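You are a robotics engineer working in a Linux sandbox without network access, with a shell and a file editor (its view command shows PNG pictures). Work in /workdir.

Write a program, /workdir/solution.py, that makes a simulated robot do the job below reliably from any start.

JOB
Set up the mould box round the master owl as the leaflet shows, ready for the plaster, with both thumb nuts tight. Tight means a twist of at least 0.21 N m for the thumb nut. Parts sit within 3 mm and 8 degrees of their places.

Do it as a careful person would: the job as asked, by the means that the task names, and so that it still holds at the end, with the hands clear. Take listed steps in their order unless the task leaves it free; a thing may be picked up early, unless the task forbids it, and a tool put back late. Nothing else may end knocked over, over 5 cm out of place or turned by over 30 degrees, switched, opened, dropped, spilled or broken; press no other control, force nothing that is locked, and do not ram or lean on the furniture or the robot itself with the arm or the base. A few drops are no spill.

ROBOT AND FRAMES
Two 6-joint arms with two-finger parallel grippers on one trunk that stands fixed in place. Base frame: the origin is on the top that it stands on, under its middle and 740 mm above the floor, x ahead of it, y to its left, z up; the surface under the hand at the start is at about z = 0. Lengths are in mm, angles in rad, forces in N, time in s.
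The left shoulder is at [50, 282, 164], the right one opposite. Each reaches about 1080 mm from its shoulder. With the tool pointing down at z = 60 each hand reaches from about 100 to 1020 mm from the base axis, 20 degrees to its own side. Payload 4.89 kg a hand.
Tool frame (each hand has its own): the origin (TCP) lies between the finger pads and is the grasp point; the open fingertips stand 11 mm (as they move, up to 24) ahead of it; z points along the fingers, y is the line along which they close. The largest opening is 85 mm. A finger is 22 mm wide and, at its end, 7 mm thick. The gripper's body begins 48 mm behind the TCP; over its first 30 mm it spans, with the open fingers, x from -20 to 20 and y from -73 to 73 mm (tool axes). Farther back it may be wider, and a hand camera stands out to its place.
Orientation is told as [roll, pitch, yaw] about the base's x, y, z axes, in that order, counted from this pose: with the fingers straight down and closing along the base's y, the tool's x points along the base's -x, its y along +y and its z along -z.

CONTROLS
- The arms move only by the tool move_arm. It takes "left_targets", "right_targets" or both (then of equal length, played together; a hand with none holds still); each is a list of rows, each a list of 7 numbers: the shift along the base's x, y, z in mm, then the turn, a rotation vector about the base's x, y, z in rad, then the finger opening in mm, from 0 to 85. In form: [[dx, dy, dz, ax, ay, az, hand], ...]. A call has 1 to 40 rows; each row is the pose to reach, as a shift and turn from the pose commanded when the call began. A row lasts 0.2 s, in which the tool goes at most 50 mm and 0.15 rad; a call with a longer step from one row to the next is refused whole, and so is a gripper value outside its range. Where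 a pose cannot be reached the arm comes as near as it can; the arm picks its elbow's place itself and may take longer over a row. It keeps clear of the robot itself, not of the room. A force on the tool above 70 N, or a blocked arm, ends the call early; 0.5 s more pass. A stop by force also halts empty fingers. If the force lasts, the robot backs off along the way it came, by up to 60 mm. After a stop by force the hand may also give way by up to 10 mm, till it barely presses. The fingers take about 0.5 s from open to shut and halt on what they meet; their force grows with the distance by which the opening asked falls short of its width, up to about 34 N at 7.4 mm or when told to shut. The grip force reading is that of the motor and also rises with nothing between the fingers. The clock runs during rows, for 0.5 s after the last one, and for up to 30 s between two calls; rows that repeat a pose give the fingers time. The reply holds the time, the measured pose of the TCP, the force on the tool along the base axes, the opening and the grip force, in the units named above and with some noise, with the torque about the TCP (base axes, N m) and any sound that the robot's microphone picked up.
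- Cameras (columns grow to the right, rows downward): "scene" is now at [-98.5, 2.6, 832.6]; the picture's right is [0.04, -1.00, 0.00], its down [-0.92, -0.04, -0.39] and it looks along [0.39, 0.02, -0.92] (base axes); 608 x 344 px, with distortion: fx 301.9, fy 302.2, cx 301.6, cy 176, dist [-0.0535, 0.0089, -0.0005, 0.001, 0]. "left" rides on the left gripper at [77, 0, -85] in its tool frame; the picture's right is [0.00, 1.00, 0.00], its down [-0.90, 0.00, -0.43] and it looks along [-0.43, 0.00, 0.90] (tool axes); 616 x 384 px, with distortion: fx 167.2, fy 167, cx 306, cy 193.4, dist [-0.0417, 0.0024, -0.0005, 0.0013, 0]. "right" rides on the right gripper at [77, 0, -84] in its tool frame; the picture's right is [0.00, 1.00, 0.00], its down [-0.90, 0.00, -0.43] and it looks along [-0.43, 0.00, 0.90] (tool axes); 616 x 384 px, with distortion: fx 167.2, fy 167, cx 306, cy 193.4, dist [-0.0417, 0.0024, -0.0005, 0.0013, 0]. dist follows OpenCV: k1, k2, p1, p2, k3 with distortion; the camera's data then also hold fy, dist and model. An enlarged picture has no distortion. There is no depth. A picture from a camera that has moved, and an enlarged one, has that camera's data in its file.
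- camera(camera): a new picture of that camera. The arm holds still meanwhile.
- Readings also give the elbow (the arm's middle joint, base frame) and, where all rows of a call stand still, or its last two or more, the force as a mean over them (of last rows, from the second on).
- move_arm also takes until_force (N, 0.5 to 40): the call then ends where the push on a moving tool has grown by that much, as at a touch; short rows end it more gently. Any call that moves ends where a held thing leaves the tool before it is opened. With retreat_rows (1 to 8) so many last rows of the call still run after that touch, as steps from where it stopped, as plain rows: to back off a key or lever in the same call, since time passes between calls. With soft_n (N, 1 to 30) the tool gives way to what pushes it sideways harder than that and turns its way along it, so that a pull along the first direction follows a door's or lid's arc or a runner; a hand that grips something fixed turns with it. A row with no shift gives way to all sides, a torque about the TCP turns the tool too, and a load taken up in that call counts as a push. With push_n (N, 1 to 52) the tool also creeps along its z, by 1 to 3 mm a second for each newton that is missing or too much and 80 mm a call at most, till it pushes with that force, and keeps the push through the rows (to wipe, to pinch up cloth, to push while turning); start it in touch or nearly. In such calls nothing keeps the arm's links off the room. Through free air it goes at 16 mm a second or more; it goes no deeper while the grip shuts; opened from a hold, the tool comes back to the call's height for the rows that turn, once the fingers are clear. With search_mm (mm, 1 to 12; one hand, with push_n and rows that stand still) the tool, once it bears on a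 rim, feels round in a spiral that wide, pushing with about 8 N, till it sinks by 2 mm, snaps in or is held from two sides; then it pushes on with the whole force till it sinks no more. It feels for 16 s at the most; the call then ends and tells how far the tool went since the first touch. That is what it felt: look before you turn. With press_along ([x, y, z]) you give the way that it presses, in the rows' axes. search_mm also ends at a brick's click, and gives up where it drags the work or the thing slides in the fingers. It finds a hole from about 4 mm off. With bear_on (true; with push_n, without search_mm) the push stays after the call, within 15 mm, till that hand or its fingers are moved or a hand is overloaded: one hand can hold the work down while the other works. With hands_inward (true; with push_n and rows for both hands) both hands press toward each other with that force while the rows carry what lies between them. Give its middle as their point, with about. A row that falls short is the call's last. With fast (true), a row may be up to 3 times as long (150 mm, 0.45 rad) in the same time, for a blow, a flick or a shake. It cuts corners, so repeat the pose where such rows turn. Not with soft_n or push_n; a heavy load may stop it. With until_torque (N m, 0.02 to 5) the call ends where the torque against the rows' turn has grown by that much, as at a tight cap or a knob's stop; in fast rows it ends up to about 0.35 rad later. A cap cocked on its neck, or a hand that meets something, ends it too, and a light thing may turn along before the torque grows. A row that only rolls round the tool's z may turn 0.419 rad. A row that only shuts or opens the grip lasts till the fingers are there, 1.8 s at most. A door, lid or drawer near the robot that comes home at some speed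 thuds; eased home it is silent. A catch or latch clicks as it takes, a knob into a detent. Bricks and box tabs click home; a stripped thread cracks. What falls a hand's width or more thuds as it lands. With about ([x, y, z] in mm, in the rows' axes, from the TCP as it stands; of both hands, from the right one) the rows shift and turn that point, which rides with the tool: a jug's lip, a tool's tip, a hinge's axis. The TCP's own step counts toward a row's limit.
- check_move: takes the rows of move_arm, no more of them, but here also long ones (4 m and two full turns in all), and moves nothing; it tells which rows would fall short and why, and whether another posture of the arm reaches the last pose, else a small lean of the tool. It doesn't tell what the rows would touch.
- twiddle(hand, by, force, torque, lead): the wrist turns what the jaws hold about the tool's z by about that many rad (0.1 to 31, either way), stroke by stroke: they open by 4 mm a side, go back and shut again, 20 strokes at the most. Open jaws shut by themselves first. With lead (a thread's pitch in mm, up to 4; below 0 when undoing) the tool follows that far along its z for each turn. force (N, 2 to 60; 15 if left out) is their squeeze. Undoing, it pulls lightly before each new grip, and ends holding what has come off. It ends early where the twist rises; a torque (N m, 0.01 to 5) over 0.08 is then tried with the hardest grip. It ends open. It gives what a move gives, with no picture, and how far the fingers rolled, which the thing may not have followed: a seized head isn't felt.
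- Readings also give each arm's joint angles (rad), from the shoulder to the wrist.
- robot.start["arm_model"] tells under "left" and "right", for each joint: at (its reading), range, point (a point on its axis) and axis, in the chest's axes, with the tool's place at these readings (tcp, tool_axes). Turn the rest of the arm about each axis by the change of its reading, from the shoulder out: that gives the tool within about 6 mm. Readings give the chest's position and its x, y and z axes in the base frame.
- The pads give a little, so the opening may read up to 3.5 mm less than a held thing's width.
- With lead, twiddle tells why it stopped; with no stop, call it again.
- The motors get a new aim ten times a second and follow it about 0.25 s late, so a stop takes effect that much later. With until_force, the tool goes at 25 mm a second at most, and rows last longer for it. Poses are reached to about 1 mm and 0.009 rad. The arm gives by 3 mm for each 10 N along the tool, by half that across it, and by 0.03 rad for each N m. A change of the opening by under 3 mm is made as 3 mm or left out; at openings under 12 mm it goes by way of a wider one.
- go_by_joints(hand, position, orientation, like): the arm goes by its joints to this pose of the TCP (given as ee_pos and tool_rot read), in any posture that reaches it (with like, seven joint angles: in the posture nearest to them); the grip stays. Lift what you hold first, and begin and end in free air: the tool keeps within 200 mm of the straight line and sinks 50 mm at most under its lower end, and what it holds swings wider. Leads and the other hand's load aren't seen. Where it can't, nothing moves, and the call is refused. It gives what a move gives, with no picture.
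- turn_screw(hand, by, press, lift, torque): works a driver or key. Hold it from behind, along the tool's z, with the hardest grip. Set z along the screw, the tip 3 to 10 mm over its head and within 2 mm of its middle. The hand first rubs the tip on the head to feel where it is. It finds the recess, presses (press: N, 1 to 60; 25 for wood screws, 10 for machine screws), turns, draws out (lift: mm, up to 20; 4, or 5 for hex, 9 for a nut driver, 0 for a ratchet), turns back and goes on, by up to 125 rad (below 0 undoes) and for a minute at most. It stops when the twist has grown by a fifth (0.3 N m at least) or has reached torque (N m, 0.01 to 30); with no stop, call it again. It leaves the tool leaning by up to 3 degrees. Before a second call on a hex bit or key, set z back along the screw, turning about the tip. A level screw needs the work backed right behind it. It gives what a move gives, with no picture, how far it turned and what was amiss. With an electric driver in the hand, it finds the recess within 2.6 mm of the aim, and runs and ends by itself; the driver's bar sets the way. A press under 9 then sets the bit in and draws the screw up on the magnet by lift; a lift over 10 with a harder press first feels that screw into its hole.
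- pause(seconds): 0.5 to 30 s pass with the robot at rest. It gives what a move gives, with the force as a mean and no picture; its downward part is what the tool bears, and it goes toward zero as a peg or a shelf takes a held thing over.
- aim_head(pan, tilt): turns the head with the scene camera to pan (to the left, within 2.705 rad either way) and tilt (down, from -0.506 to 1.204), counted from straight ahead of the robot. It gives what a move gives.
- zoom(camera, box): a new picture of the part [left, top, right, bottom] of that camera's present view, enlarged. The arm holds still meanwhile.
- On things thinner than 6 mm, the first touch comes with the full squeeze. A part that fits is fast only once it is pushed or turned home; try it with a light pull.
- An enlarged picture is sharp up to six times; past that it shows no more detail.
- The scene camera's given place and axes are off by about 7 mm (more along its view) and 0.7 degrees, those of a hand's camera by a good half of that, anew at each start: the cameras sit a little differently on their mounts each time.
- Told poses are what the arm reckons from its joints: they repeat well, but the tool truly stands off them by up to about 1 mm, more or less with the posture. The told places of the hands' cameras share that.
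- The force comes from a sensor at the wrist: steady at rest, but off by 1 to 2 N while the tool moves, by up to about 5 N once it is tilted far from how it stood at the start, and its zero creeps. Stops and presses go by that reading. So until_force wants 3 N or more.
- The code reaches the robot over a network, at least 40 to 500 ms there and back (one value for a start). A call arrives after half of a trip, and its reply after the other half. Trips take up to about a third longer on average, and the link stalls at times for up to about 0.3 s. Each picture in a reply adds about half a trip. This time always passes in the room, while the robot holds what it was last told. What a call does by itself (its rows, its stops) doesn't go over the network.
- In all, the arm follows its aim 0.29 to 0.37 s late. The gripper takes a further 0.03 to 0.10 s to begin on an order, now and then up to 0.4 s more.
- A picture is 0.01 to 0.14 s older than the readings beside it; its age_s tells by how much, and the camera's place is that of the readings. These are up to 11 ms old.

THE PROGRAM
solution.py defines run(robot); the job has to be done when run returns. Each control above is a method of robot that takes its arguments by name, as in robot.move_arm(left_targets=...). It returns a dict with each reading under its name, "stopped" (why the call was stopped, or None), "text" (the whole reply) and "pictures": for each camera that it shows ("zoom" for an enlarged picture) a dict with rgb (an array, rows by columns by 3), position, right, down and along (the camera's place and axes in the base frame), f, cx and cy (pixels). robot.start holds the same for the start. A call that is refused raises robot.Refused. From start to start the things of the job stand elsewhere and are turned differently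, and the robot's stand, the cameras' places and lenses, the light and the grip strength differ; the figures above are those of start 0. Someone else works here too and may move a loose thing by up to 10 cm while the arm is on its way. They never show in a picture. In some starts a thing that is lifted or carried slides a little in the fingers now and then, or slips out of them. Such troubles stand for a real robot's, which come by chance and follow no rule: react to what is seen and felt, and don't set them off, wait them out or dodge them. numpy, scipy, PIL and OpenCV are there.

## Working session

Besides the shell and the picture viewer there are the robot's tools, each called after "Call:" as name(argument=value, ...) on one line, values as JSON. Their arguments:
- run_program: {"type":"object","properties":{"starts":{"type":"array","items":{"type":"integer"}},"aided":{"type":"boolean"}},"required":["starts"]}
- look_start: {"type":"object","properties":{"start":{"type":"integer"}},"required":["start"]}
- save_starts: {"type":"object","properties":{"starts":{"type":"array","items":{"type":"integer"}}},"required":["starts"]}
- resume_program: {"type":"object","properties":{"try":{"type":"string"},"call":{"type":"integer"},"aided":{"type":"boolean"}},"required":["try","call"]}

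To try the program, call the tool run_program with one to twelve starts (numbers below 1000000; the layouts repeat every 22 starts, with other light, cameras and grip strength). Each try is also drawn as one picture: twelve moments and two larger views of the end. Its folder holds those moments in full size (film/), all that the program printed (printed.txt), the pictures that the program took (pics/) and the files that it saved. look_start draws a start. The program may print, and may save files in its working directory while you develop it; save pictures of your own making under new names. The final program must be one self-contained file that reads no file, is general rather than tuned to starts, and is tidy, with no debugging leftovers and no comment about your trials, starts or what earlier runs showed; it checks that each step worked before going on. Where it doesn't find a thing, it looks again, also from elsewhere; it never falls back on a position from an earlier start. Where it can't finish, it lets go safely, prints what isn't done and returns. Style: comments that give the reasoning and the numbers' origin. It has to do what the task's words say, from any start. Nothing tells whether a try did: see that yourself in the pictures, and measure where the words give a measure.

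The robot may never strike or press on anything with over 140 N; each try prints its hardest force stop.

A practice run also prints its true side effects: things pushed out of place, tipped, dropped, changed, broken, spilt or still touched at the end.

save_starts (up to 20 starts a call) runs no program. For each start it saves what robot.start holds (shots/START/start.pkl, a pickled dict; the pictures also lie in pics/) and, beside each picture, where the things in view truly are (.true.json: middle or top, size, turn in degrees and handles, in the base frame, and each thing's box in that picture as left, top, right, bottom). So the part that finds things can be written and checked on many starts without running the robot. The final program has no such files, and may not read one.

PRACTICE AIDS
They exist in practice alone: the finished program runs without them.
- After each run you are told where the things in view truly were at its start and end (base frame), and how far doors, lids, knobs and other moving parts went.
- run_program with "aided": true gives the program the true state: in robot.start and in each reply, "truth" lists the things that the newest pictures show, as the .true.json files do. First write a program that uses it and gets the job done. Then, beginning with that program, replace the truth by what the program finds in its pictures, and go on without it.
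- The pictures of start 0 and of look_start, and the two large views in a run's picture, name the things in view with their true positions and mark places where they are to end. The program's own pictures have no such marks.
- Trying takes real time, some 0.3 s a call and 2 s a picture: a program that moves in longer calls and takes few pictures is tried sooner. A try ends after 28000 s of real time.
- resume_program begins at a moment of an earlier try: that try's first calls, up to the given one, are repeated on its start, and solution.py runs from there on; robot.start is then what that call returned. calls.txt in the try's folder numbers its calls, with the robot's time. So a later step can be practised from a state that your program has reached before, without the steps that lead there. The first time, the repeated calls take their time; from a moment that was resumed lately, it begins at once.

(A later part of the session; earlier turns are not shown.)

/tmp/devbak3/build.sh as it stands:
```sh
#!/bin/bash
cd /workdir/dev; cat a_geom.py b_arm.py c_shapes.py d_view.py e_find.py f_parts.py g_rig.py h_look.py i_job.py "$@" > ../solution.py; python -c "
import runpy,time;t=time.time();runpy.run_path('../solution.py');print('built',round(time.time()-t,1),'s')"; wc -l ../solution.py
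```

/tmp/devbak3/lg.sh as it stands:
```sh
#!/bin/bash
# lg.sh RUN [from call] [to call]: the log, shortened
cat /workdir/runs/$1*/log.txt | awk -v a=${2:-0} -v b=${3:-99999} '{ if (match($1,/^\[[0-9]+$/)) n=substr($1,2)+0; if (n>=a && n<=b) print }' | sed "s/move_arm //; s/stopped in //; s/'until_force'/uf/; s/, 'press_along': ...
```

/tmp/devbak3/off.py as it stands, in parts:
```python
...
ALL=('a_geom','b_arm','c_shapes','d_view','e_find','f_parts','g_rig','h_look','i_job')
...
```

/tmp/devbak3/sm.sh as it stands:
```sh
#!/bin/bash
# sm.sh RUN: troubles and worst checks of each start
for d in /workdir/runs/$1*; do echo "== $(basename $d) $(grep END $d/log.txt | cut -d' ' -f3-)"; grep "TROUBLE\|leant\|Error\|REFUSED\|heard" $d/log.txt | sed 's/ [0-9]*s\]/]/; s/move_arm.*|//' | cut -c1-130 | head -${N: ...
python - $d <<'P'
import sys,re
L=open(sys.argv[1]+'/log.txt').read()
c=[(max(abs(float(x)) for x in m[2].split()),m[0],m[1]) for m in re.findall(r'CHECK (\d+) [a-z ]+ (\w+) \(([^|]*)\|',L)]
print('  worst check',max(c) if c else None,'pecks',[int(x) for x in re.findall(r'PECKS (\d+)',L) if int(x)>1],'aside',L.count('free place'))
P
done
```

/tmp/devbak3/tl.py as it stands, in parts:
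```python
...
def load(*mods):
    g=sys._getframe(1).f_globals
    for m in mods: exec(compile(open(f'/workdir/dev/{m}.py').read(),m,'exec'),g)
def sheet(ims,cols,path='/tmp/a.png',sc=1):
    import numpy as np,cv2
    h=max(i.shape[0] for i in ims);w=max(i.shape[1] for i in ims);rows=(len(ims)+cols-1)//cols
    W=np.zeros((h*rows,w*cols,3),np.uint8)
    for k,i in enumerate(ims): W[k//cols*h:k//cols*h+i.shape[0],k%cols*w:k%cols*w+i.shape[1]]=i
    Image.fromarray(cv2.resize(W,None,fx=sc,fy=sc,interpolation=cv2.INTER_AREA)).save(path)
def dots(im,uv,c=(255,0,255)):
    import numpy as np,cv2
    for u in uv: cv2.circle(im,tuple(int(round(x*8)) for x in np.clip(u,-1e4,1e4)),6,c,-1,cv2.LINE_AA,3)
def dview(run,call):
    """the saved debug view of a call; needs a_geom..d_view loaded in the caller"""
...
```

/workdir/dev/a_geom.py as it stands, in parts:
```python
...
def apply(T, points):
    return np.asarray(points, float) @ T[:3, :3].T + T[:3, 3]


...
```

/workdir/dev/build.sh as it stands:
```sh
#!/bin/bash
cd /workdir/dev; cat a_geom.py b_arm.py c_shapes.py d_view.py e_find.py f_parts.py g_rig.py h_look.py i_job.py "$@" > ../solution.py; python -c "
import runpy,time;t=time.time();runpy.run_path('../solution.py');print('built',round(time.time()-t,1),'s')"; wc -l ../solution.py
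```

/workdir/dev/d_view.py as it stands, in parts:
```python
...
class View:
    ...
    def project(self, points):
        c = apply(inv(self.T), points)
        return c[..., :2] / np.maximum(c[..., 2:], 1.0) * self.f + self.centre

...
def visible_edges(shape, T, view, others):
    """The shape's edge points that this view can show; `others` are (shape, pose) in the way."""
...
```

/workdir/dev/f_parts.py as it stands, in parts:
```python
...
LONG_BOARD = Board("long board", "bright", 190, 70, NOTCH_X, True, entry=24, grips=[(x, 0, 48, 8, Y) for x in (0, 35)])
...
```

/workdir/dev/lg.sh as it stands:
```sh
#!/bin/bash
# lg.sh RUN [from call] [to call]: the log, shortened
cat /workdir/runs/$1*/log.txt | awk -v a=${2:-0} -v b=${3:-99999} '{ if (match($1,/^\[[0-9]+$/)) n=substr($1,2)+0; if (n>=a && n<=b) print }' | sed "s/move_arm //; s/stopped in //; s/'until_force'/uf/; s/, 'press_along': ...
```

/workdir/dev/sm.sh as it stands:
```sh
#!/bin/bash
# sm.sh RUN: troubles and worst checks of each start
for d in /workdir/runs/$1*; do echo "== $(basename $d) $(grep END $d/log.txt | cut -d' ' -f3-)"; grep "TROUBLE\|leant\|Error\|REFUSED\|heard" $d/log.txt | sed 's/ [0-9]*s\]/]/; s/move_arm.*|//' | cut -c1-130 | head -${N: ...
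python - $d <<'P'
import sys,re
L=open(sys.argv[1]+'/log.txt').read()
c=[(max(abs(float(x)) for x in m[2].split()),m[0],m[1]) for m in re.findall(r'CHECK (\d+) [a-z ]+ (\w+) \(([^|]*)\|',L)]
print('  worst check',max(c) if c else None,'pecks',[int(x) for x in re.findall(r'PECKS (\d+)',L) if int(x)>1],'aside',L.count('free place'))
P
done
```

```bash
cd /workdir/dev; ./build.sh z_debug.py; wc -l /tmp/m_200_[ab].txt; grep -hv " OK " /tmp/m_200_[ab].txt | cut -c1-200
```

```text
built 0.5 s
2322 ../solution.py
  38 /tmp/m_200_a.txt
  61 /tmp/m_200_b.txt
  99 total
204 FAIL 940s 204 calls  [(11, [208.0, 392.0, 6.0])] !no hand could get at the short board. x14 | !Stopped: the short board could not be seated.
256 FAIL 137s 61 calls  [(0, [152.0, -212.0, 45.0])] slip clay half 118 -197 1.6 | !slipped. | aside | !there is no free place for the clay half. | aside | !there is no free place for the clay half. |
295 FAIL 37s 2 calls  [(0, [27.0, -172.0, 0.0])] !no free way was found. x2 | !Stopped: no free way was found.
```

Call:
run_program(starts=[75,76,77,88,89,90], aided=true)

```text
start 75: the program ran to its end; ended at 972 s after 465 calls; force stops 0; side effects: none; picture: runs/049_start75/film.png
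truly, at the start (base frame, mm): mould base middle [321.0, -32.0, 57.0], turned -91.0 degrees; long mould board middle [432.0, 251.0, 41.0], turned -95.0 degrees; short mould board middle [341.0, 258.0, 37.0], turned -95.0 degrees; long mould board middle [478.0, 247.0, 41.0], turned -95.0 degrees; short mould board middle [387.0, 255.0, 37.0], turned -95.0 degrees; clay bed half middle [93.0, -211.0, 8.0], turned -11.0 degrees; clay bed half middle [326.0, -303.0, 8.0], turned 17.0 degrees; master owl middle [496.0, -468.0, 19.0], turned 89.0 degrees; pouring plug middle [16.0, -286.0, 13.0], turned -84.0 degrees; register stud middle [484.0, -29.0, 12.0], turned 25.0 degrees; register stud middle [379.0, -374.0, 12.0], turned 116.0 degrees; register stud middle [369.0, -529.0, 12.0], turned -129.0 degrees; register stud middle [293.0, -391.0, 12.0], turned -165.0 degrees; clamp claw middle [186.0, -54.0, 9.0], turned 59.0 degrees; clamp claw middle [223.0, -442.0, 9.0], turned -161.0 degrees; thumb nut middle [146.0, 92.0, 9.0], turned -75.0 degrees
truly, at the end (base frame, mm): mould base middle [320.0, -33.0, 57.0], turned -91.0 degrees; long mould board middle [270.0, -32.0, 49.0], turned -91.0 degrees; short mould board middle [320.0, 41.0, 53.0], turned 179.0 degrees; long mould board middle [369.0, -34.0, 49.0], turned -91.0 degrees; short mould board middle [318.0, -107.0, 53.0], turned 179.0 degrees; clay bed half middle [297.0, -33.0, 30.0], turned -91.0 degrees; clay bed half middle [343.0, -33.0, 30.0], turned -91.0 degrees; master owl middle [321.0, -21.0, 41.0], turned -91.0 degrees; pouring plug middle [319.0, -84.0, 35.0], turned -91.0 degrees; register stud middle [352.0, -84.0, 40.0], turned 26.0 degrees; register stud middle [288.0, 21.0, 40.0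], turned 174.0 degrees; register stud middle [354.0, 21.0, 40.0], turned -85.0 degrees; register stud middle [286.0, -82.0, 40.0], turned -114.0 degrees; clamp claw middle [319.0, -122.0, 87.0], turned -91.0 degrees; clamp claw middle [321.0, 56.0, 87.0], turned 89.0 degrees; thumb nut middle [318.0, -131.0, 104.0], turned -112.0 degrees
The mould box is set up, with both thumb nuts tight.
[465] END 972 s xxxxxxxxxxxxxxxx

start 76: the program ran to its end; ended at 1164 s after 540 calls; force stops 0; side effects: none; picture: runs/049_start76/film.png
truly, at the start (base frame, mm): mould base middle [330.0, -29.0, 57.0], turned -82.0 degrees; long mould board middle [368.0, 230.0, 41.0], turned -106.0 degrees; short mould board middle [280.0, 256.0, 37.0], turned -106.0 degrees; long mould board middle [412.0, 217.0, 41.0], turned -106.0 degrees; short mould board middle [324.0, 243.0, 37.0], turned -106.0 degrees; clay bed half middle [116.0, -226.0, 8.0], turned -178.0 degrees; clay bed half middle [268.0, -298.0, 8.0], turned -84.0 degrees; master owl middle [370.0, -239.0, 19.0], turned 91.0 degrees; pouring plug middle [185.0, -108.0, 13.0], turned 126.0 degrees; register stud middle [459.0, -159.0, 12.0], turned 127.0 degrees; register stud middle [332.0, -370.0, 12.0], turned 0.0 degrees; register stud middle [339.0, -339.0, 12.0], turned 79.0 degrees; clamp claw middle [373.0, -449.0, 9.0], turned -26.0 degrees; thumb nut middle [221.0, 327.0, 9.0], turned 90.0 degrees; thumb nut middle [143.0, 217.0, 9.0], turned 0.0 degrees; stud block middle [442.0, -295.0, 8.0], turned -90.0 degrees
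truly, at the end (base frame, mm): mould base middle [328.0, -29.0, 57.0], turned -82.0 degrees; long mould board middle [279.0, -36.0, 49.0], turned -82.0 degrees; short mould board middle [318.0, 44.0, 53.0], turned -172.0 degrees; long mould board middle [378.0, -23.0, 49.0], turned -82.0 degrees; short mould board middle [338.0, -103.0, 53.0], turned -172.0 degrees; clay bed half middle [306.0, -32.0, 30.0], turned -82.0 degrees; clay bed half middle [351.0, -26.0, 30.0], turned -82.0 degrees; master owl middle [327.0, -17.0, 41.0], turned -83.0 degrees; pouring plug middle [335.0, -79.0, 35.0], turned -82.0 degrees; register stud middle [354.0, 29.0, 40.0], turned 92.0 degrees; register stud middle [289.0, 20.0, 40.0], turned 38.0 degrees; register stud middle [368.0, -74.0, 40.0], turned 154.0 degrees; clamp claw middle [340.0, -117.0, 87.0], turned -82.0 degrees; clamp claw middle [316.0, 58.0, 87.0], turned 98.0 degrees; thumb nut middle [315.0, 68.0, 104.0], turned 45.0 degrees; thumb nut middle [341.0, -126.0, 104.0], turned -46.0 degrees
The mould box is set up, with both thumb nuts tight.
[540] END 1164 s xxxxxxxxxxxxxxxx

start 77: the program ran to its end; ended at 1248 s after 569 calls; force stops 0; side effects: none; picture: runs/049_start77/film.png
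truly, at the start (base frame, mm): mould base middle [208.0, 81.0, 57.0], turned 175.0 degrees; long mould board middle [409.0, 298.0, 41.0], turned -91.0 degrees; short mould board middle [317.0, 300.0, 37.0], turned -91.0 degrees; long mould board middle [455.0, 297.0, 41.0], turned -91.0 degrees; short mould board middle [363.0, 299.0, 37.0], turned -91.0 degrees; clay bed half middle [93.0, -268.0, 8.0], turned 85.0 degrees; clay bed half middle [308.0, -126.0, 8.0], turned -87.0 degrees; master owl middle [540.0, -173.0, 19.0], turned -180.0 degrees; pouring plug middle [227.0, -347.0, 13.0], turned -161.0 degrees; register stud middle [395.0, -12.0, 12.0], turned -135.0 degrees; register stud middle [487.0, -25.0, 12.0], turned 114.0 degrees; register stud middle [313.0, -295.0, 12.0], turned 45.0 degrees; register stud middle [305.0, -372.0, 12.0], turned -86.0 degrees; clamp claw middle [237.0, -252.0, 9.0], turned 32.0 degrees; clamp claw middle [67.0, -90.0, 9.0], turned -166.0 degrees; thumb nut middle [464.0, 149.0, 9.0], turned -111.0 degrees
truly, at the end (base frame, mm): mould base middle [207.0, 81.0, 57.0], turned 175.0 degrees; long mould board middle [212.0, 131.0, 49.0], turned 175.0 degrees; short mould board middle [281.0, 74.0, 53.0], turned -95.0 degrees; long mould board middle [203.0, 32.0, 49.0], turned 175.0 degrees; short mould board middle [134.0, 88.0, 53.0], turned -96.0 degrees; clay bed half middle [209.0, 104.0, 30.0], turned 175.0 degrees; clay bed half middle [205.0, 59.0, 30.0], turned 174.0 degrees; master owl middle [219.0, 79.0, 41.0], turned 175.0 degrees; pouring plug middle [157.0, 86.0, 35.0], turned 175.0 degrees; register stud middle [155.0, 54.0, 40.0], turned -140.0 degrees; register stud middle [264.0, 109.0, 40.0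], turned -165.0 degrees; register stud middle [258.0, 44.0, 40.0], turned 76.0 degrees; register stud middle [161.0, 119.0, 40.0], turned -128.0 degrees; clamp claw middle [119.0, 89.0, 87.0], turned 175.0 degrees; clamp claw middle [297.0, 73.0, 87.0], turned -6.0 degrees; thumb nut middle [110.0, 91.0, 104.0], turned -177.0 degrees
The mould box is set up, with both thumb nuts tight.
[569] END 1248 s xxxxxxxxxxxxxxxx

start 88: the program ran to its end; ended at 924 s after 454 calls; force stops 0; side effects: none; picture: runs/049_start88/film.png
truly, at the start (base frame, mm): mould base middle [301.0, 74.0, 57.0], turned -94.0 degrees; long mould board middle [295.0, 342.0, 41.0], turned -115.0 degrees; long mould board middle [337.0, 322.0, 41.0], turned -115.0 degrees; short mould board middle [253.0, 361.0, 37.0], turned -115.0 degrees; clay bed half middle [216.0, -210.0, 8.0], turned -83.0 degrees; clay bed half middle [285.0, -185.0, 8.0], turned -89.0 degrees; master owl middle [355.0, -113.0, 19.0], turned 82.0 degrees; pouring plug middle [445.0, 65.0, 13.0], turned 127.0 degrees; register stud middle [502.0, -321.0, 12.0], turned -68.0 degrees; register stud middle [376.0, -366.0, 12.0], turned 93.0 degrees; register stud middle [467.0, -50.0, 12.0], turned -55.0 degrees; clamp claw middle [112.0, -291.0, 9.0], turned 42.0 degrees; clamp claw middle [77.0, -210.0, 9.0], turned -37.0 degrees; thumb nut middle [98.0, 123.0, 9.0], turned -179.0 degrees; thumb nut middle [164.0, 154.0, 9.0], turned 176.0 degrees; mould leaflet middle [608.0, -18.0, 133.0], turned -94.0 degrees
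truly, at the end (base frame, mm): mould base middle [300.0, 75.0, 57.0], turned -94.0 degrees; long mould board middle [251.0, 78.0, 49.0], turned -94.0 degrees; short mould board middle [306.0, 149.0, 53.0], turned -3.0 degrees; long mould board middle [350.0, 72.0, 49.0], turned -94.0 degrees; short mould board middle [296.0, 1.0, 53.0], turned 176.0 degrees; clay bed half middle [278.0, 77.0, 30.0], turned -93.0 degrees; clay bed half middle [323.0, 74.0, 30.0], turned -94.0 degrees; master owl middle [301.0, 86.0, 41.0], turned -93.0 degrees; pouring plug middle [297.0, 25.0, 35.0], turned -94.0 degrees; register stud middle [336.0, 127.0, 40.0], turned 52.0 degrees; register stud middle [271.0, 131.0, 40.0], turned -71.0 degrees; clamp claw middle [306.0, 164.0, 87.0], turned 86.0 degrees; clamp claw middle [294.0, -14.0, 87.0], turned -94.0 degrees; thumb nut middle [294.0, -23.0, 104.0], turned -177.0 degrees; thumb nut middle [306.0, 173.0, 104.0], turned -177.0 degrees; board rack middle [274.0, 351.0, 9.0], turned -115.0 degrees
The mould box is set up, with both thumb nuts tight.
[454] END 924 s xxxxxxxxxxxxxxxx

start 89: the program ran to its end; ended at 897 s after 464 calls; force stops 0; side effects: none; picture: runs/049_start89/film.png
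truly, at the start (base frame, mm): mould base middle [253.0, 99.0, 57.0], turned -85.0 degrees; long mould board middle [327.0, 341.0, 41.0], turned -74.0 degrees; short mould board middle [239.0, 315.0, 37.0], turned -74.0 degrees; long mould board middle [372.0, 353.0, 41.0], turned -74.0 degrees; short mould board middle [283.0, 328.0, 37.0], turned -74.0 degrees; clay bed half middle [110.0, -84.0, 8.0], turned 14.0 degrees; clay bed half middle [116.0, -242.0, 8.0], turned 36.0 degrees; master owl middle [389.0, 139.0, 19.0], turned 80.0 degrees; pouring plug middle [116.0, 10.0, 13.0], turned -150.0 degrees; register stud middle [217.0, -213.0, 12.0], turned 127.0 degrees; register stud middle [246.0, -399.0, 12.0], turned 30.0 degrees; register stud middle [249.0, -173.0, 12.0], turned 10.0 degrees; register stud middle [405.0, -13.0, 12.0], turned 44.0 degrees; clamp claw middle [334.0, -255.0, 9.0], turned -110.0 degrees; clamp claw middle [300.0, -349.0, 9.0], turned -99.0 degrees; thumb nut middle [104.0, 216.0, 9.0], turned -66.0 degrees
truly, at the end (base frame, mm): mould base middle [252.0, 98.0, 57.0], turned -85.0 degrees; long mould board middle [202.0, 94.0, 49.0], turned -85.0 degrees; short mould board middle [246.0, 172.0, 53.0], turned -175.0 degrees; long mould board middle [302.0, 102.0, 49.0], turned -85.0 degrees; short mould board middle [258.0, 24.0, 53.0], turned -175.0 degrees; clay bed half middle [230.0, 96.0, 30.0], turned -85.0 degrees; clay bed half middle [275.0, 100.0, 30.0], turned -86.0 degrees; master owl middle [252.0, 109.0, 41.0], turned -85.0 degrees; pouring plug middle [256.0, 48.0, 35.0], turned -85.0 degrees; register stud middle [281.0, 155.0, 40.0], turned 104.0 degrees; register stud middle [215.0, 149.0, 40.0],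 turned 37.0 degrees; clamp claw middle [260.0, 9.0, 87.0], turned -86.0 degrees; clamp claw middle [244.0, 187.0, 87.0], turned 95.0 degrees; thumb nut middle [244.0, 196.0, 104.0], turned -107.0 degrees; thumb nut middle [260.0, 1.0, 104.0], turned -17.0 degrees
The mould box is set up, with both thumb nuts tight.
[464] END 897 s xxxxxxxxxxxxxxxx

start 90: the program ran to its end; ended at 953 s after 421 calls; force stops 0; side effects: none; picture: runs/049_start90/film.png
truly, at the start (base frame, mm): mould base middle [312.0, -56.0, 57.0], turned -106.0 degrees; long mould board middle [300.0, 219.0, 41.0], turned -75.0 degrees; short mould board middle [211.0, 195.0, 37.0], turned -75.0 degrees; long mould board middle [344.0, 231.0, 41.0], turned -75.0 degrees; short mould board middle [255.0, 207.0, 37.0], turned -75.0 degrees; clay bed half middle [247.0, -370.0, 8.0], turned -179.0 degrees; clay bed half middle [38.0, -216.0, 8.0], turned 67.0 degrees; master owl middle [362.0, -250.0, 19.0], turned -90.0 degrees; pouring plug middle [343.0, -552.0, 13.0], turned -39.0 degrees; register stud middle [281.0, -283.0, 12.0], turned 160.0 degrees; register stud middle [325.0, -424.0, 12.0], turned -20.0 degrees; register stud middle [544.0, -415.0, 12.0], turned 170.0 degrees; clamp claw middle [376.0, -372.0, 9.0], turned -149.0 degrees; clamp claw middle [395.0, -464.0, 9.0], turned -92.0 degrees; thumb nut middle [415.0, 142.0, 9.0], turned -109.0 degrees; thumb nut middle [215.0, 324.0, 9.0], turned -31.0 degrees
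truly, at the end (base frame, mm): mould base middle [311.0, -56.0, 57.0], turned -106.0 degrees; long mould board middle [263.0, -42.0, 49.0], turned 74.0 degrees; short mould board middle [332.0, 15.0, 53.0], turned 164.0 degrees; long mould board middle [359.0, -70.0, 49.0], turned -106.0 degrees; short mould board middle [290.0, -127.0, 53.0], turned -17.0 degrees; clay bed half middle [289.0, -50.0, 30.0], turned -106.0 degrees; clay bed half middle [333.0, -63.0, 30.0], turned -106.0 degrees; master owl middle [314.0, -45.0, 41.0], turned -107.0 degrees; pouring plug middle [297.0, -104.0, 35.0], turned -106.0 degrees; register stud middle [329.0, -114.0, 40.0], turned 179.0 degrees; clamp claw middle [336.0, 29.0, 87.0], turned 74.0 degrees; clamp claw middle [285.0, -142.0, 87.0], turned -106.0 degrees; thumb nut middle [283.0, -150.0, 104.0], turned -128.0 degrees; thumb nut middle [338.0, 38.0, 104.0], turned -69.0 degrees; stud block middle [442.0, -295.0, 8.0], turned -90.0 degrees; board rack middle [278.0, 213.0, 9.0], turned -75.0 degrees
The mould box is set up, with both thumb nuts tight.
[421] END 952 s xxxxxxxxxxxxxxxx
```

```bash
cd /workdir/dev; ./sm.sh 049; wc -l /tmp/m_200_[ab].txt; grep -hv " OK " /tmp/m_200_[ab].txt | cut -c1-260; timeout 500 python mtop.py '[256,295]' | tail -3
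```

```text
== 049_start75 END 972 s xxxxxxxxxxxxxxxx
[98] TROUBLE the hand did not get down to the clay half
  worst check (1.02, '7', 'True') pecks [4] aside 0
== 049_start76 END 1164 s xxxxxxxxxxxxxxxx
[98]       the right upper arm leant on something, up to 4 N
[232] TROUBLE the fingers closed to 0.0 mm on the stud
[370] TROUBLE the long board does not go in
  worst check (1.18, '7', 'True') pecks [16, 3, 2] aside 2
== 049_start77 END 1248 s xxxxxxxxxxxxxxxx
[182]       heard: thud / stopped in row 9 (left hand): the held thing left the tool
[182] TROUBLE the stud slipped out of the hand
[246] TROUBLE the stud slipped out of the hand
[405] TROUBLE the long board does not go in
  worst check (1.39, '2', 'True') pecks [16, 2] aside 3
== 049_start88 END 924 s xxxxxxxxxxxxxxxx
  worst check (1.34, '2', 'True') pecks [2, 2] aside 1
== 049_start89 END 897 s xxxxxxxxxxxxxxxx
  worst check (0.99, '7', 'True') pecks [4, 2] aside 1
== 049_start90 END 952 s xxxxxxxxxxxxxxxx
  worst check (1.25, '3', 'True') pecks [2, 2] aside 0
   54 /tmp/m_200_a.txt
   96 /tmp/m_200_b.txt
  150 total
204 FAIL 940s 204 calls  [(11, [208.0, 392.0, 6.0])] !no hand could get at the short board. x14 | !Stopped: the short board could not be seated.
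256 FAIL 137s 61 calls  [(0, [152.0, -212.0, 45.0])] slip clay half 118 -197 1.6 | !slipped. | aside | !there is no free place for the clay half. | aside | !there is no free place for the clay half. | aside | !there is no free place for the clay half. | aside 
300 FAIL 652s 238 calls  [(11, [211.0, 394.0, 6.0])] moved clay half | slip stud 401 -26 1.6 | !slipped. | aside | !no hand could get at the short board. x14 | !Stopped: the short board could not be seated.
295 FAIL 37s 2 calls  [(0, [27.0, -172.0, 0.0])] !no free way was found. x2 | !Stopped: no free way was found.
```

View /tmp/a.png

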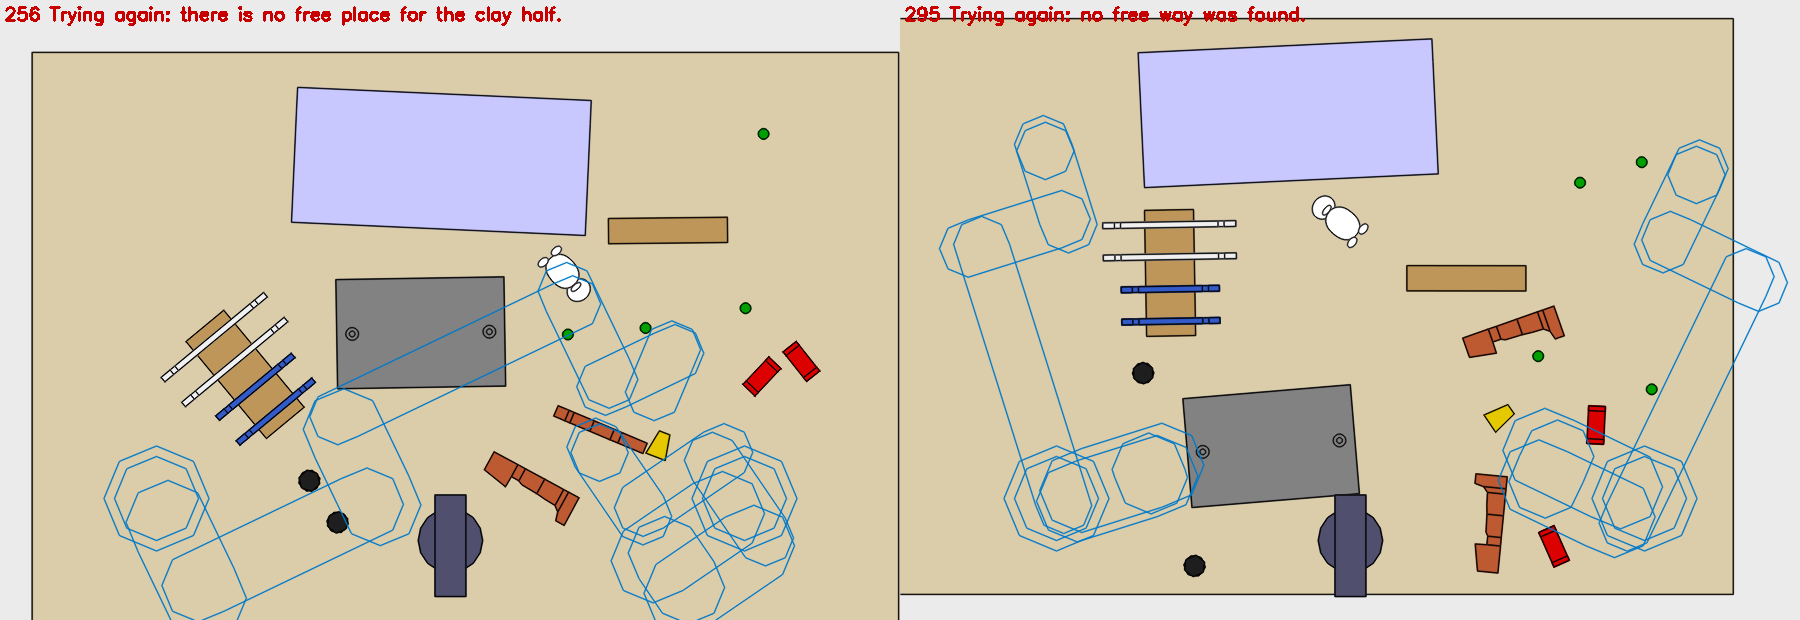

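```bash
cd /workdir/dev; W=190 ./lg.sh 049_start76 88 112; echo; W=150 ./lg.sh 049_start76 320 386 | grep -v "row [0-9]: TOUCH"; W=150 ./lg.sh 049_start76 339 370 | grep TOUCH | awk '{printf "%s/%s%s ", $6,$12,$13}'; echo; echo; W=150 ./lg.sh 049_start77 355 420 | grep -v "row [0-9]: TOUCH";  W=150 ./lg.sh 049_start77 370 405 | grep TOUCH | awk '{printf "%s/%s%s ", $6,$12,$13}'
```

```text
[88 111s] CHECK 0 clay half True (-0.19 -0.01 0.03 | 6 -3 1) e 0.97
[88 111s] plan 2.0s 1 clay half [ 118. -249. -0.] ('right', 'lean', 0.26, 'open', 41, 'park', [-0.05, 1.6], 'seat', 'down', array([-0., -0., -1.]))
[91 119s] sight clay half (1.13 -1.16 -0.00 | 0 -0 3)[-0. -0. -1.] q 1.00
[91 119s] plan 1.8s 1 clay half [ 117. -248. -0.] ('right', 'lean', 0.26, 'open', 41, 'park', [-0.05, 1.6], 'seat', 'down', array([-0., -0., -1.]))
[94 127s] {uf: 5} z 29.90 F [0.0, 0.4, 0.2] M [-0.04, 0.01, 0.01] w 40.7 | 
[95 128s] grip 25.6 30.3 [0.0, 0.8, 0.1]
[98 136s] {} z 100.60 F [-0.4, 0.8, -0.9] M [-0.06, -0.03, 0.02] w 25.6 | the right upper arm leant on something, up to 4 N
[99 136s] base (-0.35 -0.16 -0.00 | -1 1 -1) z -0.36 e 0.88
[100 136s] held (1.82 0.05 1.29 | 1 -162 -20) e 0.98 w 25.6 off seat (-3.55 0.12 43.22 | -2 162 21)
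[102 138s] base (0.15 0.30 0.07 | 0 -1 -0) z -0.29 e 0.98
[103 138s] held (0.46 -0.01 -0.02 | 1 -6 -2) e 0.97 w 25.6 off seat (-0.24 0.12 21.30 | 0 6 3)
[104 140s] lined up (-0.02 -0.06 17.19 | -2 -1 3)
[105 143s] {uf: 5} z 52.00 F [-0.7, 0.8, 1.2] M [-0.08, -0.04, 0.04] w 25.6 | row 9: TOUCH
[105 143s] PECKS 1
[105 143s] let go at (0.23 0.03 0.18 | 0 -2 -6)
[108 146s] base (-0.17 -0.18 0.23 | -1 1 0) z -0.05 e 0.94
[109 146s] CHECK 1 clay half True (0.33 0.11 0.14 | 2 -2 -6) e 0.99
[109 146s] plan 0.2s 2 owl [ 371. -239. -0.] ('right', 'lean', 0.0, 'open', 55.2, 'park', [-0.05, 1.6], 'seat', 'down', array([-0., -0., -1.]))

[320 485s] base (-0.18 0.11 0.03 | 0 0 0) z 0.06 e 0.82
[321 485s] CHECK 8 long board True (-0.18 0.13 0.44 | 3 7 -1) e 0.95
[321 485s] plan 0.5s 9 long board [368. 229. 6.] ('left', 'lean', 0.0, 'open', 24, 'park', [-1.4, 1.6], 'seat', 'down', array([-0., -0., -1.]))
[324 490s] sight long board (-0.16 0.31 -0.10 | -0 -1 0)[-0. 0. -1.] q 0.89
[324 490s] plan 0.5s 9 long board [369. 229. 6.] ('left', 'lean', 0.0, 'open', 24, 'park', [-1.4, 1.6], 'seat', 'down', array([-0., 0., -1.]))
[327 497s] {uf: 5} z 78.30 F [0.6, 0.2, -0.2] M [-0.02, 0.06, 0.01] w 23.9 | 
[328 498s] grip 8.0 31.5 [0.4, 0.6, 0.2]
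[334 508s] base (0.30 -0.01 -0.14 | -1 -2 -1) z -0.07 e 0.81
[335 508s] held (-1.09 1.38 1.52 | 3 -14 0) e 0.91 w 8.0 off seat (1.65 1.00 48.12 | -0 -8 -0)
[337 511s] base (-0.24 -0.12 0.01 | -0 -0 1) z -0.06 e 0.84
[338 511s] held (0.14 -0.32 1.19 | 2 3 -1) e 0.92 w 8.0 off seat (0.61 -0.61 30.09 | -1 -3 -1)
[339 514s] lined up (-1.07 -0.34 26.88 | -1 5 0)
[340 517s] {uf: 5} z 92.60 F [-0.1, 0.5, 1.0] M [-0.08, -0.03, 0.01] w 8.0 | row 12: TOUCH
[370 559s] TROUBLE the long board does not go in
[370 559s] PECKS 16
[371 562s] {uf: 15} z 145.20 F [1.0, 0.2, -0.9] M [-0.04, 0.12, -0.01] w 8.0 | 
[376 571s] base (0.07 -0.23 -0.08 | 0 2 -0) z -0.14 e 0.85
[377 571s] held (1.12 -1.77 1.12 | -1 5 2) e 0.99 w 8.0 off seat (-1.38 -2.16 48.57 | 0 8 2)
[379 573s] base (0.11 0.07 -0.08 | -0 -0 1) z -0.21 e 0.93
[380 573s] held (-0.29 0.19 0.77 | -3 3 1) e 1.00 w 8.0 off seat (-0.19 0.94 30.77 | 3 11 0)
[381 576s] lined up (1.01 0.06 26.76 | 2 -6 0)
[382 579s] {uf: 5} z 97.70 F [0.3, 0.3, -0.7] M [-0.02, 0.01, 0.01] w 8.0 | row 10: TOUCH
[386 585s] PECKS 3
[386 585s] let go at (1.07 0.34 1.26 | -0 2 0)
92.60/[-0.08,-0.03, 92.20/[-0.09,-0.07, 92.80/[-0.12,-0.02, 92.10/[-0.23,0.05, 92.40/[-0.1,-0.06, 91.90/[-0.07,0.08, 92.00/[-0.11,0.05, 93.50/[0.07,-0.04, 93.30/[-0.24,0.01, 93.00/[0.0,-0.17, 93.00/[0.16,-0.06, 93.40/[-0.27,0.09, 94.20/[0.08,0.04, 93.10/[-0.11,0.01, 92.60/[-0.12,-0.06, 94.20/[0.2,0.15, 

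[357 573s] base (0.13 0.25 0.13 | -0 0 1) z -0.04 e 0.89
[358 573s] CHECK 8 long board True (-0.56 0.14 0.30 | -0 4 -2) e 1.00
[358 573s] plan 0.4s 9 long board [409. 296. 6.] ('left', 'lean', 0.0, 'open', 24, 'park', [-0.45, 1.6], 'seat', 'down', array([-0., 0., -1.]))
[361 579s] sight long board (-0.09 -0.18 0.13 | -1 -1 -1)[-0. 0. -1.] q 0.87
[361 579s] plan 0.4s 9 long board [409. 297. 6.] ('left', 'lean', 0.0, 'open', 24, 'park', [-0.45, 1.6], 'seat', 'down', array([-0., 0., -1.]))
[364 586s] {uf: 5} z 79.90 F [0.4, 0.6, 0.0] M [-0.06, 0.07, -0.01] w 24.0 | 
[365 587s] grip 8.1 31.0 [0.1, 0.7, 0.0]
[369 594s] base (0.10 0.06 0.15 | -1 2 -1) z 0.11 e 0.88
[370 594s] held (2.08 -1.21 1.45 | -1 -28 3) e 0.87 w 8.1 off seat (-0.10 -0.92 48.75 | -0 -24 1)
[372 597s] base (-0.22 -0.14 -0.10 | -1 -0 -0) z 0.01 e 0.82
[373 597s] held (-0.02 0.09 0.89 | 0 6 -1) e 0.93 w 8.1 off seat (-0.70 -0.30 29.88 | -4 5 2)
[374 600s] lined up (-0.09 0.67 26.95 | 6 -2 2)
[375 604s] {uf: 5} z 94.30 F [0.4, 0.6, -0.5] M [-0.09, 0.01, -0.03] w 8.1 | row 12: TOUCH
[405 648s] TROUBLE the long board does not go in
[405 648s] PECKS 16
[406 651s] {uf: 15} z 147.00 F [0.6, 0.6, -0.9] M [-0.05, 0.1, -0.02] w 8.1 | 
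[411 660s] base (0.02 -0.17 0.07 | -0 -2 1) z 0.08 e 0.84
[412 660s] held (-0.28 2.17 0.90 | -1 5 1) e 1.00 w 8.1 off seat (0.57 3.11 48.68 | 4 3 -4)
[414 663s] base (-0.04 -0.11 0.12 | -0 0 0) z 0.20 e 0.88
[415 663s] held (-0.28 0.09 0.79 | -0 8 -1) e 1.00 w 8.1 off seat (-0.91 -0.17 30.16 | 4 11 -3)
[416 666s] lined up (-0.39 0.37 26.74 | -3 3 5)
[417 670s] {uf: 5} z 93.20 F [0.9, 0.8, 0.1] M [-0.11, 0.12, -0.01] w 8.1 | row 13: TOUCH
[417 670s] PECKS 1
[417 670s] let go at (-0.24 0.26 1.13 | -3 -3 -3)
[420 673s] base (-0.29 0.08 0.08 | 0 0 -1) z 0.28 e 0.81
94.30/[-0.09,0.01, 93.50/[-0.08,-0.01, 95.70/[-0.11,0.17, 93.70/[0.01,0.07, 94.80/[-0.03,0.17, 93.50/[-0.1,0.26, 93.50/[-0.04,0.05, 95.00/[0.02,0.22, 94.20/[-0.05,-0.19, 94.00/[-0.06,0.06, 94.20/[-0.06,0.26, 94.40/[-0.03,-0.01, 94.60/[-0.07,0.25, 93.70/[-0.1,0.12, 93.70/[-0.03,0.0, 95.60/[-0.05,0.25, 
```

```bash
cd /workdir/dev; cat > /tmp/v.py <<'E'
from off import *
load(*ALL)
ims=[]
for run,c in (('049_start76',335),('049_start76',338),('049_start76',380),('049_start77',370),('049_start77',373),('049_start77',415)):
    v,d=dview(run,c); T=d['things'][d['focus'][0]][1]
    px=v.project(apply(T,visible_edges(LONG_BOARD.shape,T,v,())[0]))
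    x0=int(np.median(px[:,0]))-60; im=cv2.resize(v.rgb[:,x0:x0+120].copy(),None,fx=2.2,fy=2.2,interpolation=cv2.INTER_CUBIC)
    dots(im,((px-(x0,0))[::2]+.5)*2.2-.5); ims.append(im)
sheet(ims,6)
E
PYTHONPATH=.:$PYTHONPATH python /tmp/v.py; sed -n '/^def visible_edges/,/^def fit/p' d_view.py; sed -n '/^class Shape/,/^# All sizes/p' c_shapes.py
```

```text
def visible_edges(shape, T, view, others):
    """The shape's edge points that this view can show; `others` are (shape, pose) in the way."""
    points, ways = shape.edges_seen_from(apply(inv(T), view.eye))
    world = apply(T, points)
    # Edges at the table drown in their own shadow.
    keep = view.at(~view.blocked, world) & (world[:, 2] > 2.5)
    for other, at in others:
        index = np.nonzero(keep)[0]
        keep[index] = ~other.hides(apply(inv(at), world[index]), apply(inv(at), view.eye), 0.8)
    return points[keep], ways[keep]


def edge_offsets(points, ways, T, view, reach):
    pixels = view.project(apply(T, points))
    along = unit(view.project(apply(T, points + 0.2 * ways)) - pixels)
    return (pixels, *view.edges_near(pixels, along, reach))


def fit(shape, guess, view, doubt, reach, others=(), pivot=None):
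class Shape:
    """Holds points along all edges that a picture may show, `step` mm apart.
    A line is (points, normal of the face that it lies in)."""

    def __init__(self, pieces, lines=(), step=1.5, rounded=False):
        hulls = [ConvexHull(piece) for piece in pieces]
        self.pieces = [hull.points[hull.vertices] for hull in hulls]
        self.planes = [np.unique(hull.equations.round(5), axis=0) for hull in hulls]
        self.cloud = np.vstack(self.pieces)
        self.middle = (self.cloud.min(0) + self.cloud.max(0)) / 2
        self.radius = np.linalg.norm(self.cloud - self.middle, axis=1).max()
        self.boxes = [self._box_round(piece) for piece in self.pieces]
        samples = [self._hull_edges(hull, i, step) for i, hull in enumerate(hulls)]
        for points, normal in lines:
            normals = np.tile(normal, (len(points) - 1, 1))
            samples.append(self._along(points[:-1], points[1:], normals, normals, step))
        self.points, self.ways, self.left, self.right = np.split(np.vstack(samples), 4, axis=1)
        # Facets under 25 degrees apart stand for a round face, which shows only its outline.
        bend = (self.left * self.right).sum(1)
        self.sharp = ((bend < np.cos(np.radians(25))) | (bend > 1 - 1e-9)) & (not rounded)

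    @staticmethod
    def _box_round(piece):
        low, high = piece.min(0), piece.max(0)
        radii = np.linalg.norm((piece - (low + high) / 2)[:, :2], axis=1)
        return box(*zip(low, high), round_=radii.max() < 0.51 * (high - low)[:2].min())

    @staticmethod
    def _along(a, b, left, right, step):
        count = np.maximum(np.round(np.linalg.norm(b - a, axis=1) / step), 1).astype(int)
        edge = np.repeat(np.arange(len(a)), count)
        share = np.concatenate([(np.arange(n) + 0.5) / n for n in count])[:, None]
        return np.hstack([a[edge] + share * (b - a)[edge], unit(b - a)[edge], left[edge], right[edge]])

    def _hull_edges(self, hull, index, step):
        face, k = np.nonzero(hull.neighbors > np.arange(len(hull.simplices))[:, None])
        left, right = hull.equations[face, :3], hull.equations[hull.neighbors[face, k], :3]
        a, b = (hull.points[hull.simplices[face, (k + i) % 3]] for i in (1, 2))
        bent = (left * right).sum(1) < 1 - 1e-5
        samples = self._along(a[bent], b[bent], left[bent], right[bent], step)
        for i, planes in enumerate(self.planes):       # seams between pieces do not show
            if i != index:
                samples = samples[(samples[:, :3] @ planes[:, :3].T + planes[:, 3]).max(1) > 0.05]
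        return samples

    def way(self, A, B):
        """How far the shape's farthest point goes from one pose to another."""
        return np.linalg.norm(apply(A, self.cloud) - apply(B, self.cloud), axis=1).max()

    def gap(self, balls):
        """The least distance of balls (x, y, z, radius) from the shape's faces."""
        return min(((balls[:, :3] @ planes[:, :3].T + planes[:, 3]).max(1) - balls[:, 3]).min()
                   for planes in self.planes)

    def hides(self, points, eye, grow):
        """Which points lie behind this shape grown by so many mm; all in the shape's frame."""
        hidden = np.zeros(len(points), bool)
        for planes in self.planes:
            start = points @ planes[:, :3].T + planes[:, 3] - grow
            fall = start - (planes[:, :3] @ eye + planes[:, 3] - grow)
            cross = start / np.where(np.abs(fall) < 1e-9, 1e-9, fall)
            enter = np.where(fall >= 0, cross, 0).max(1)
            leave = np.where(fall < 0, cross, 1).min(1)
            hidden |= np.maximum(enter, 0) < np.minimum(leave, 1)
        return hidden

    def edges_seen_from(self, eye):
        sight = unit(eye - self.points)
        left, right = (sight * self.left).sum(1), (sight * self.right).sum(1)
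        outline = (left > 0) != (right > 0)
        seen = np.nonzero(outline | (self.sharp & (np.minimum(left, right) > 0.05)))[0]
        seen = seen[~self.hides(self.points[seen], eye, -0.2)]
        return self.points[seen], self.ways[seen]


# All sizes below were measured in enlarged hand-camera pictures of the parts.
```

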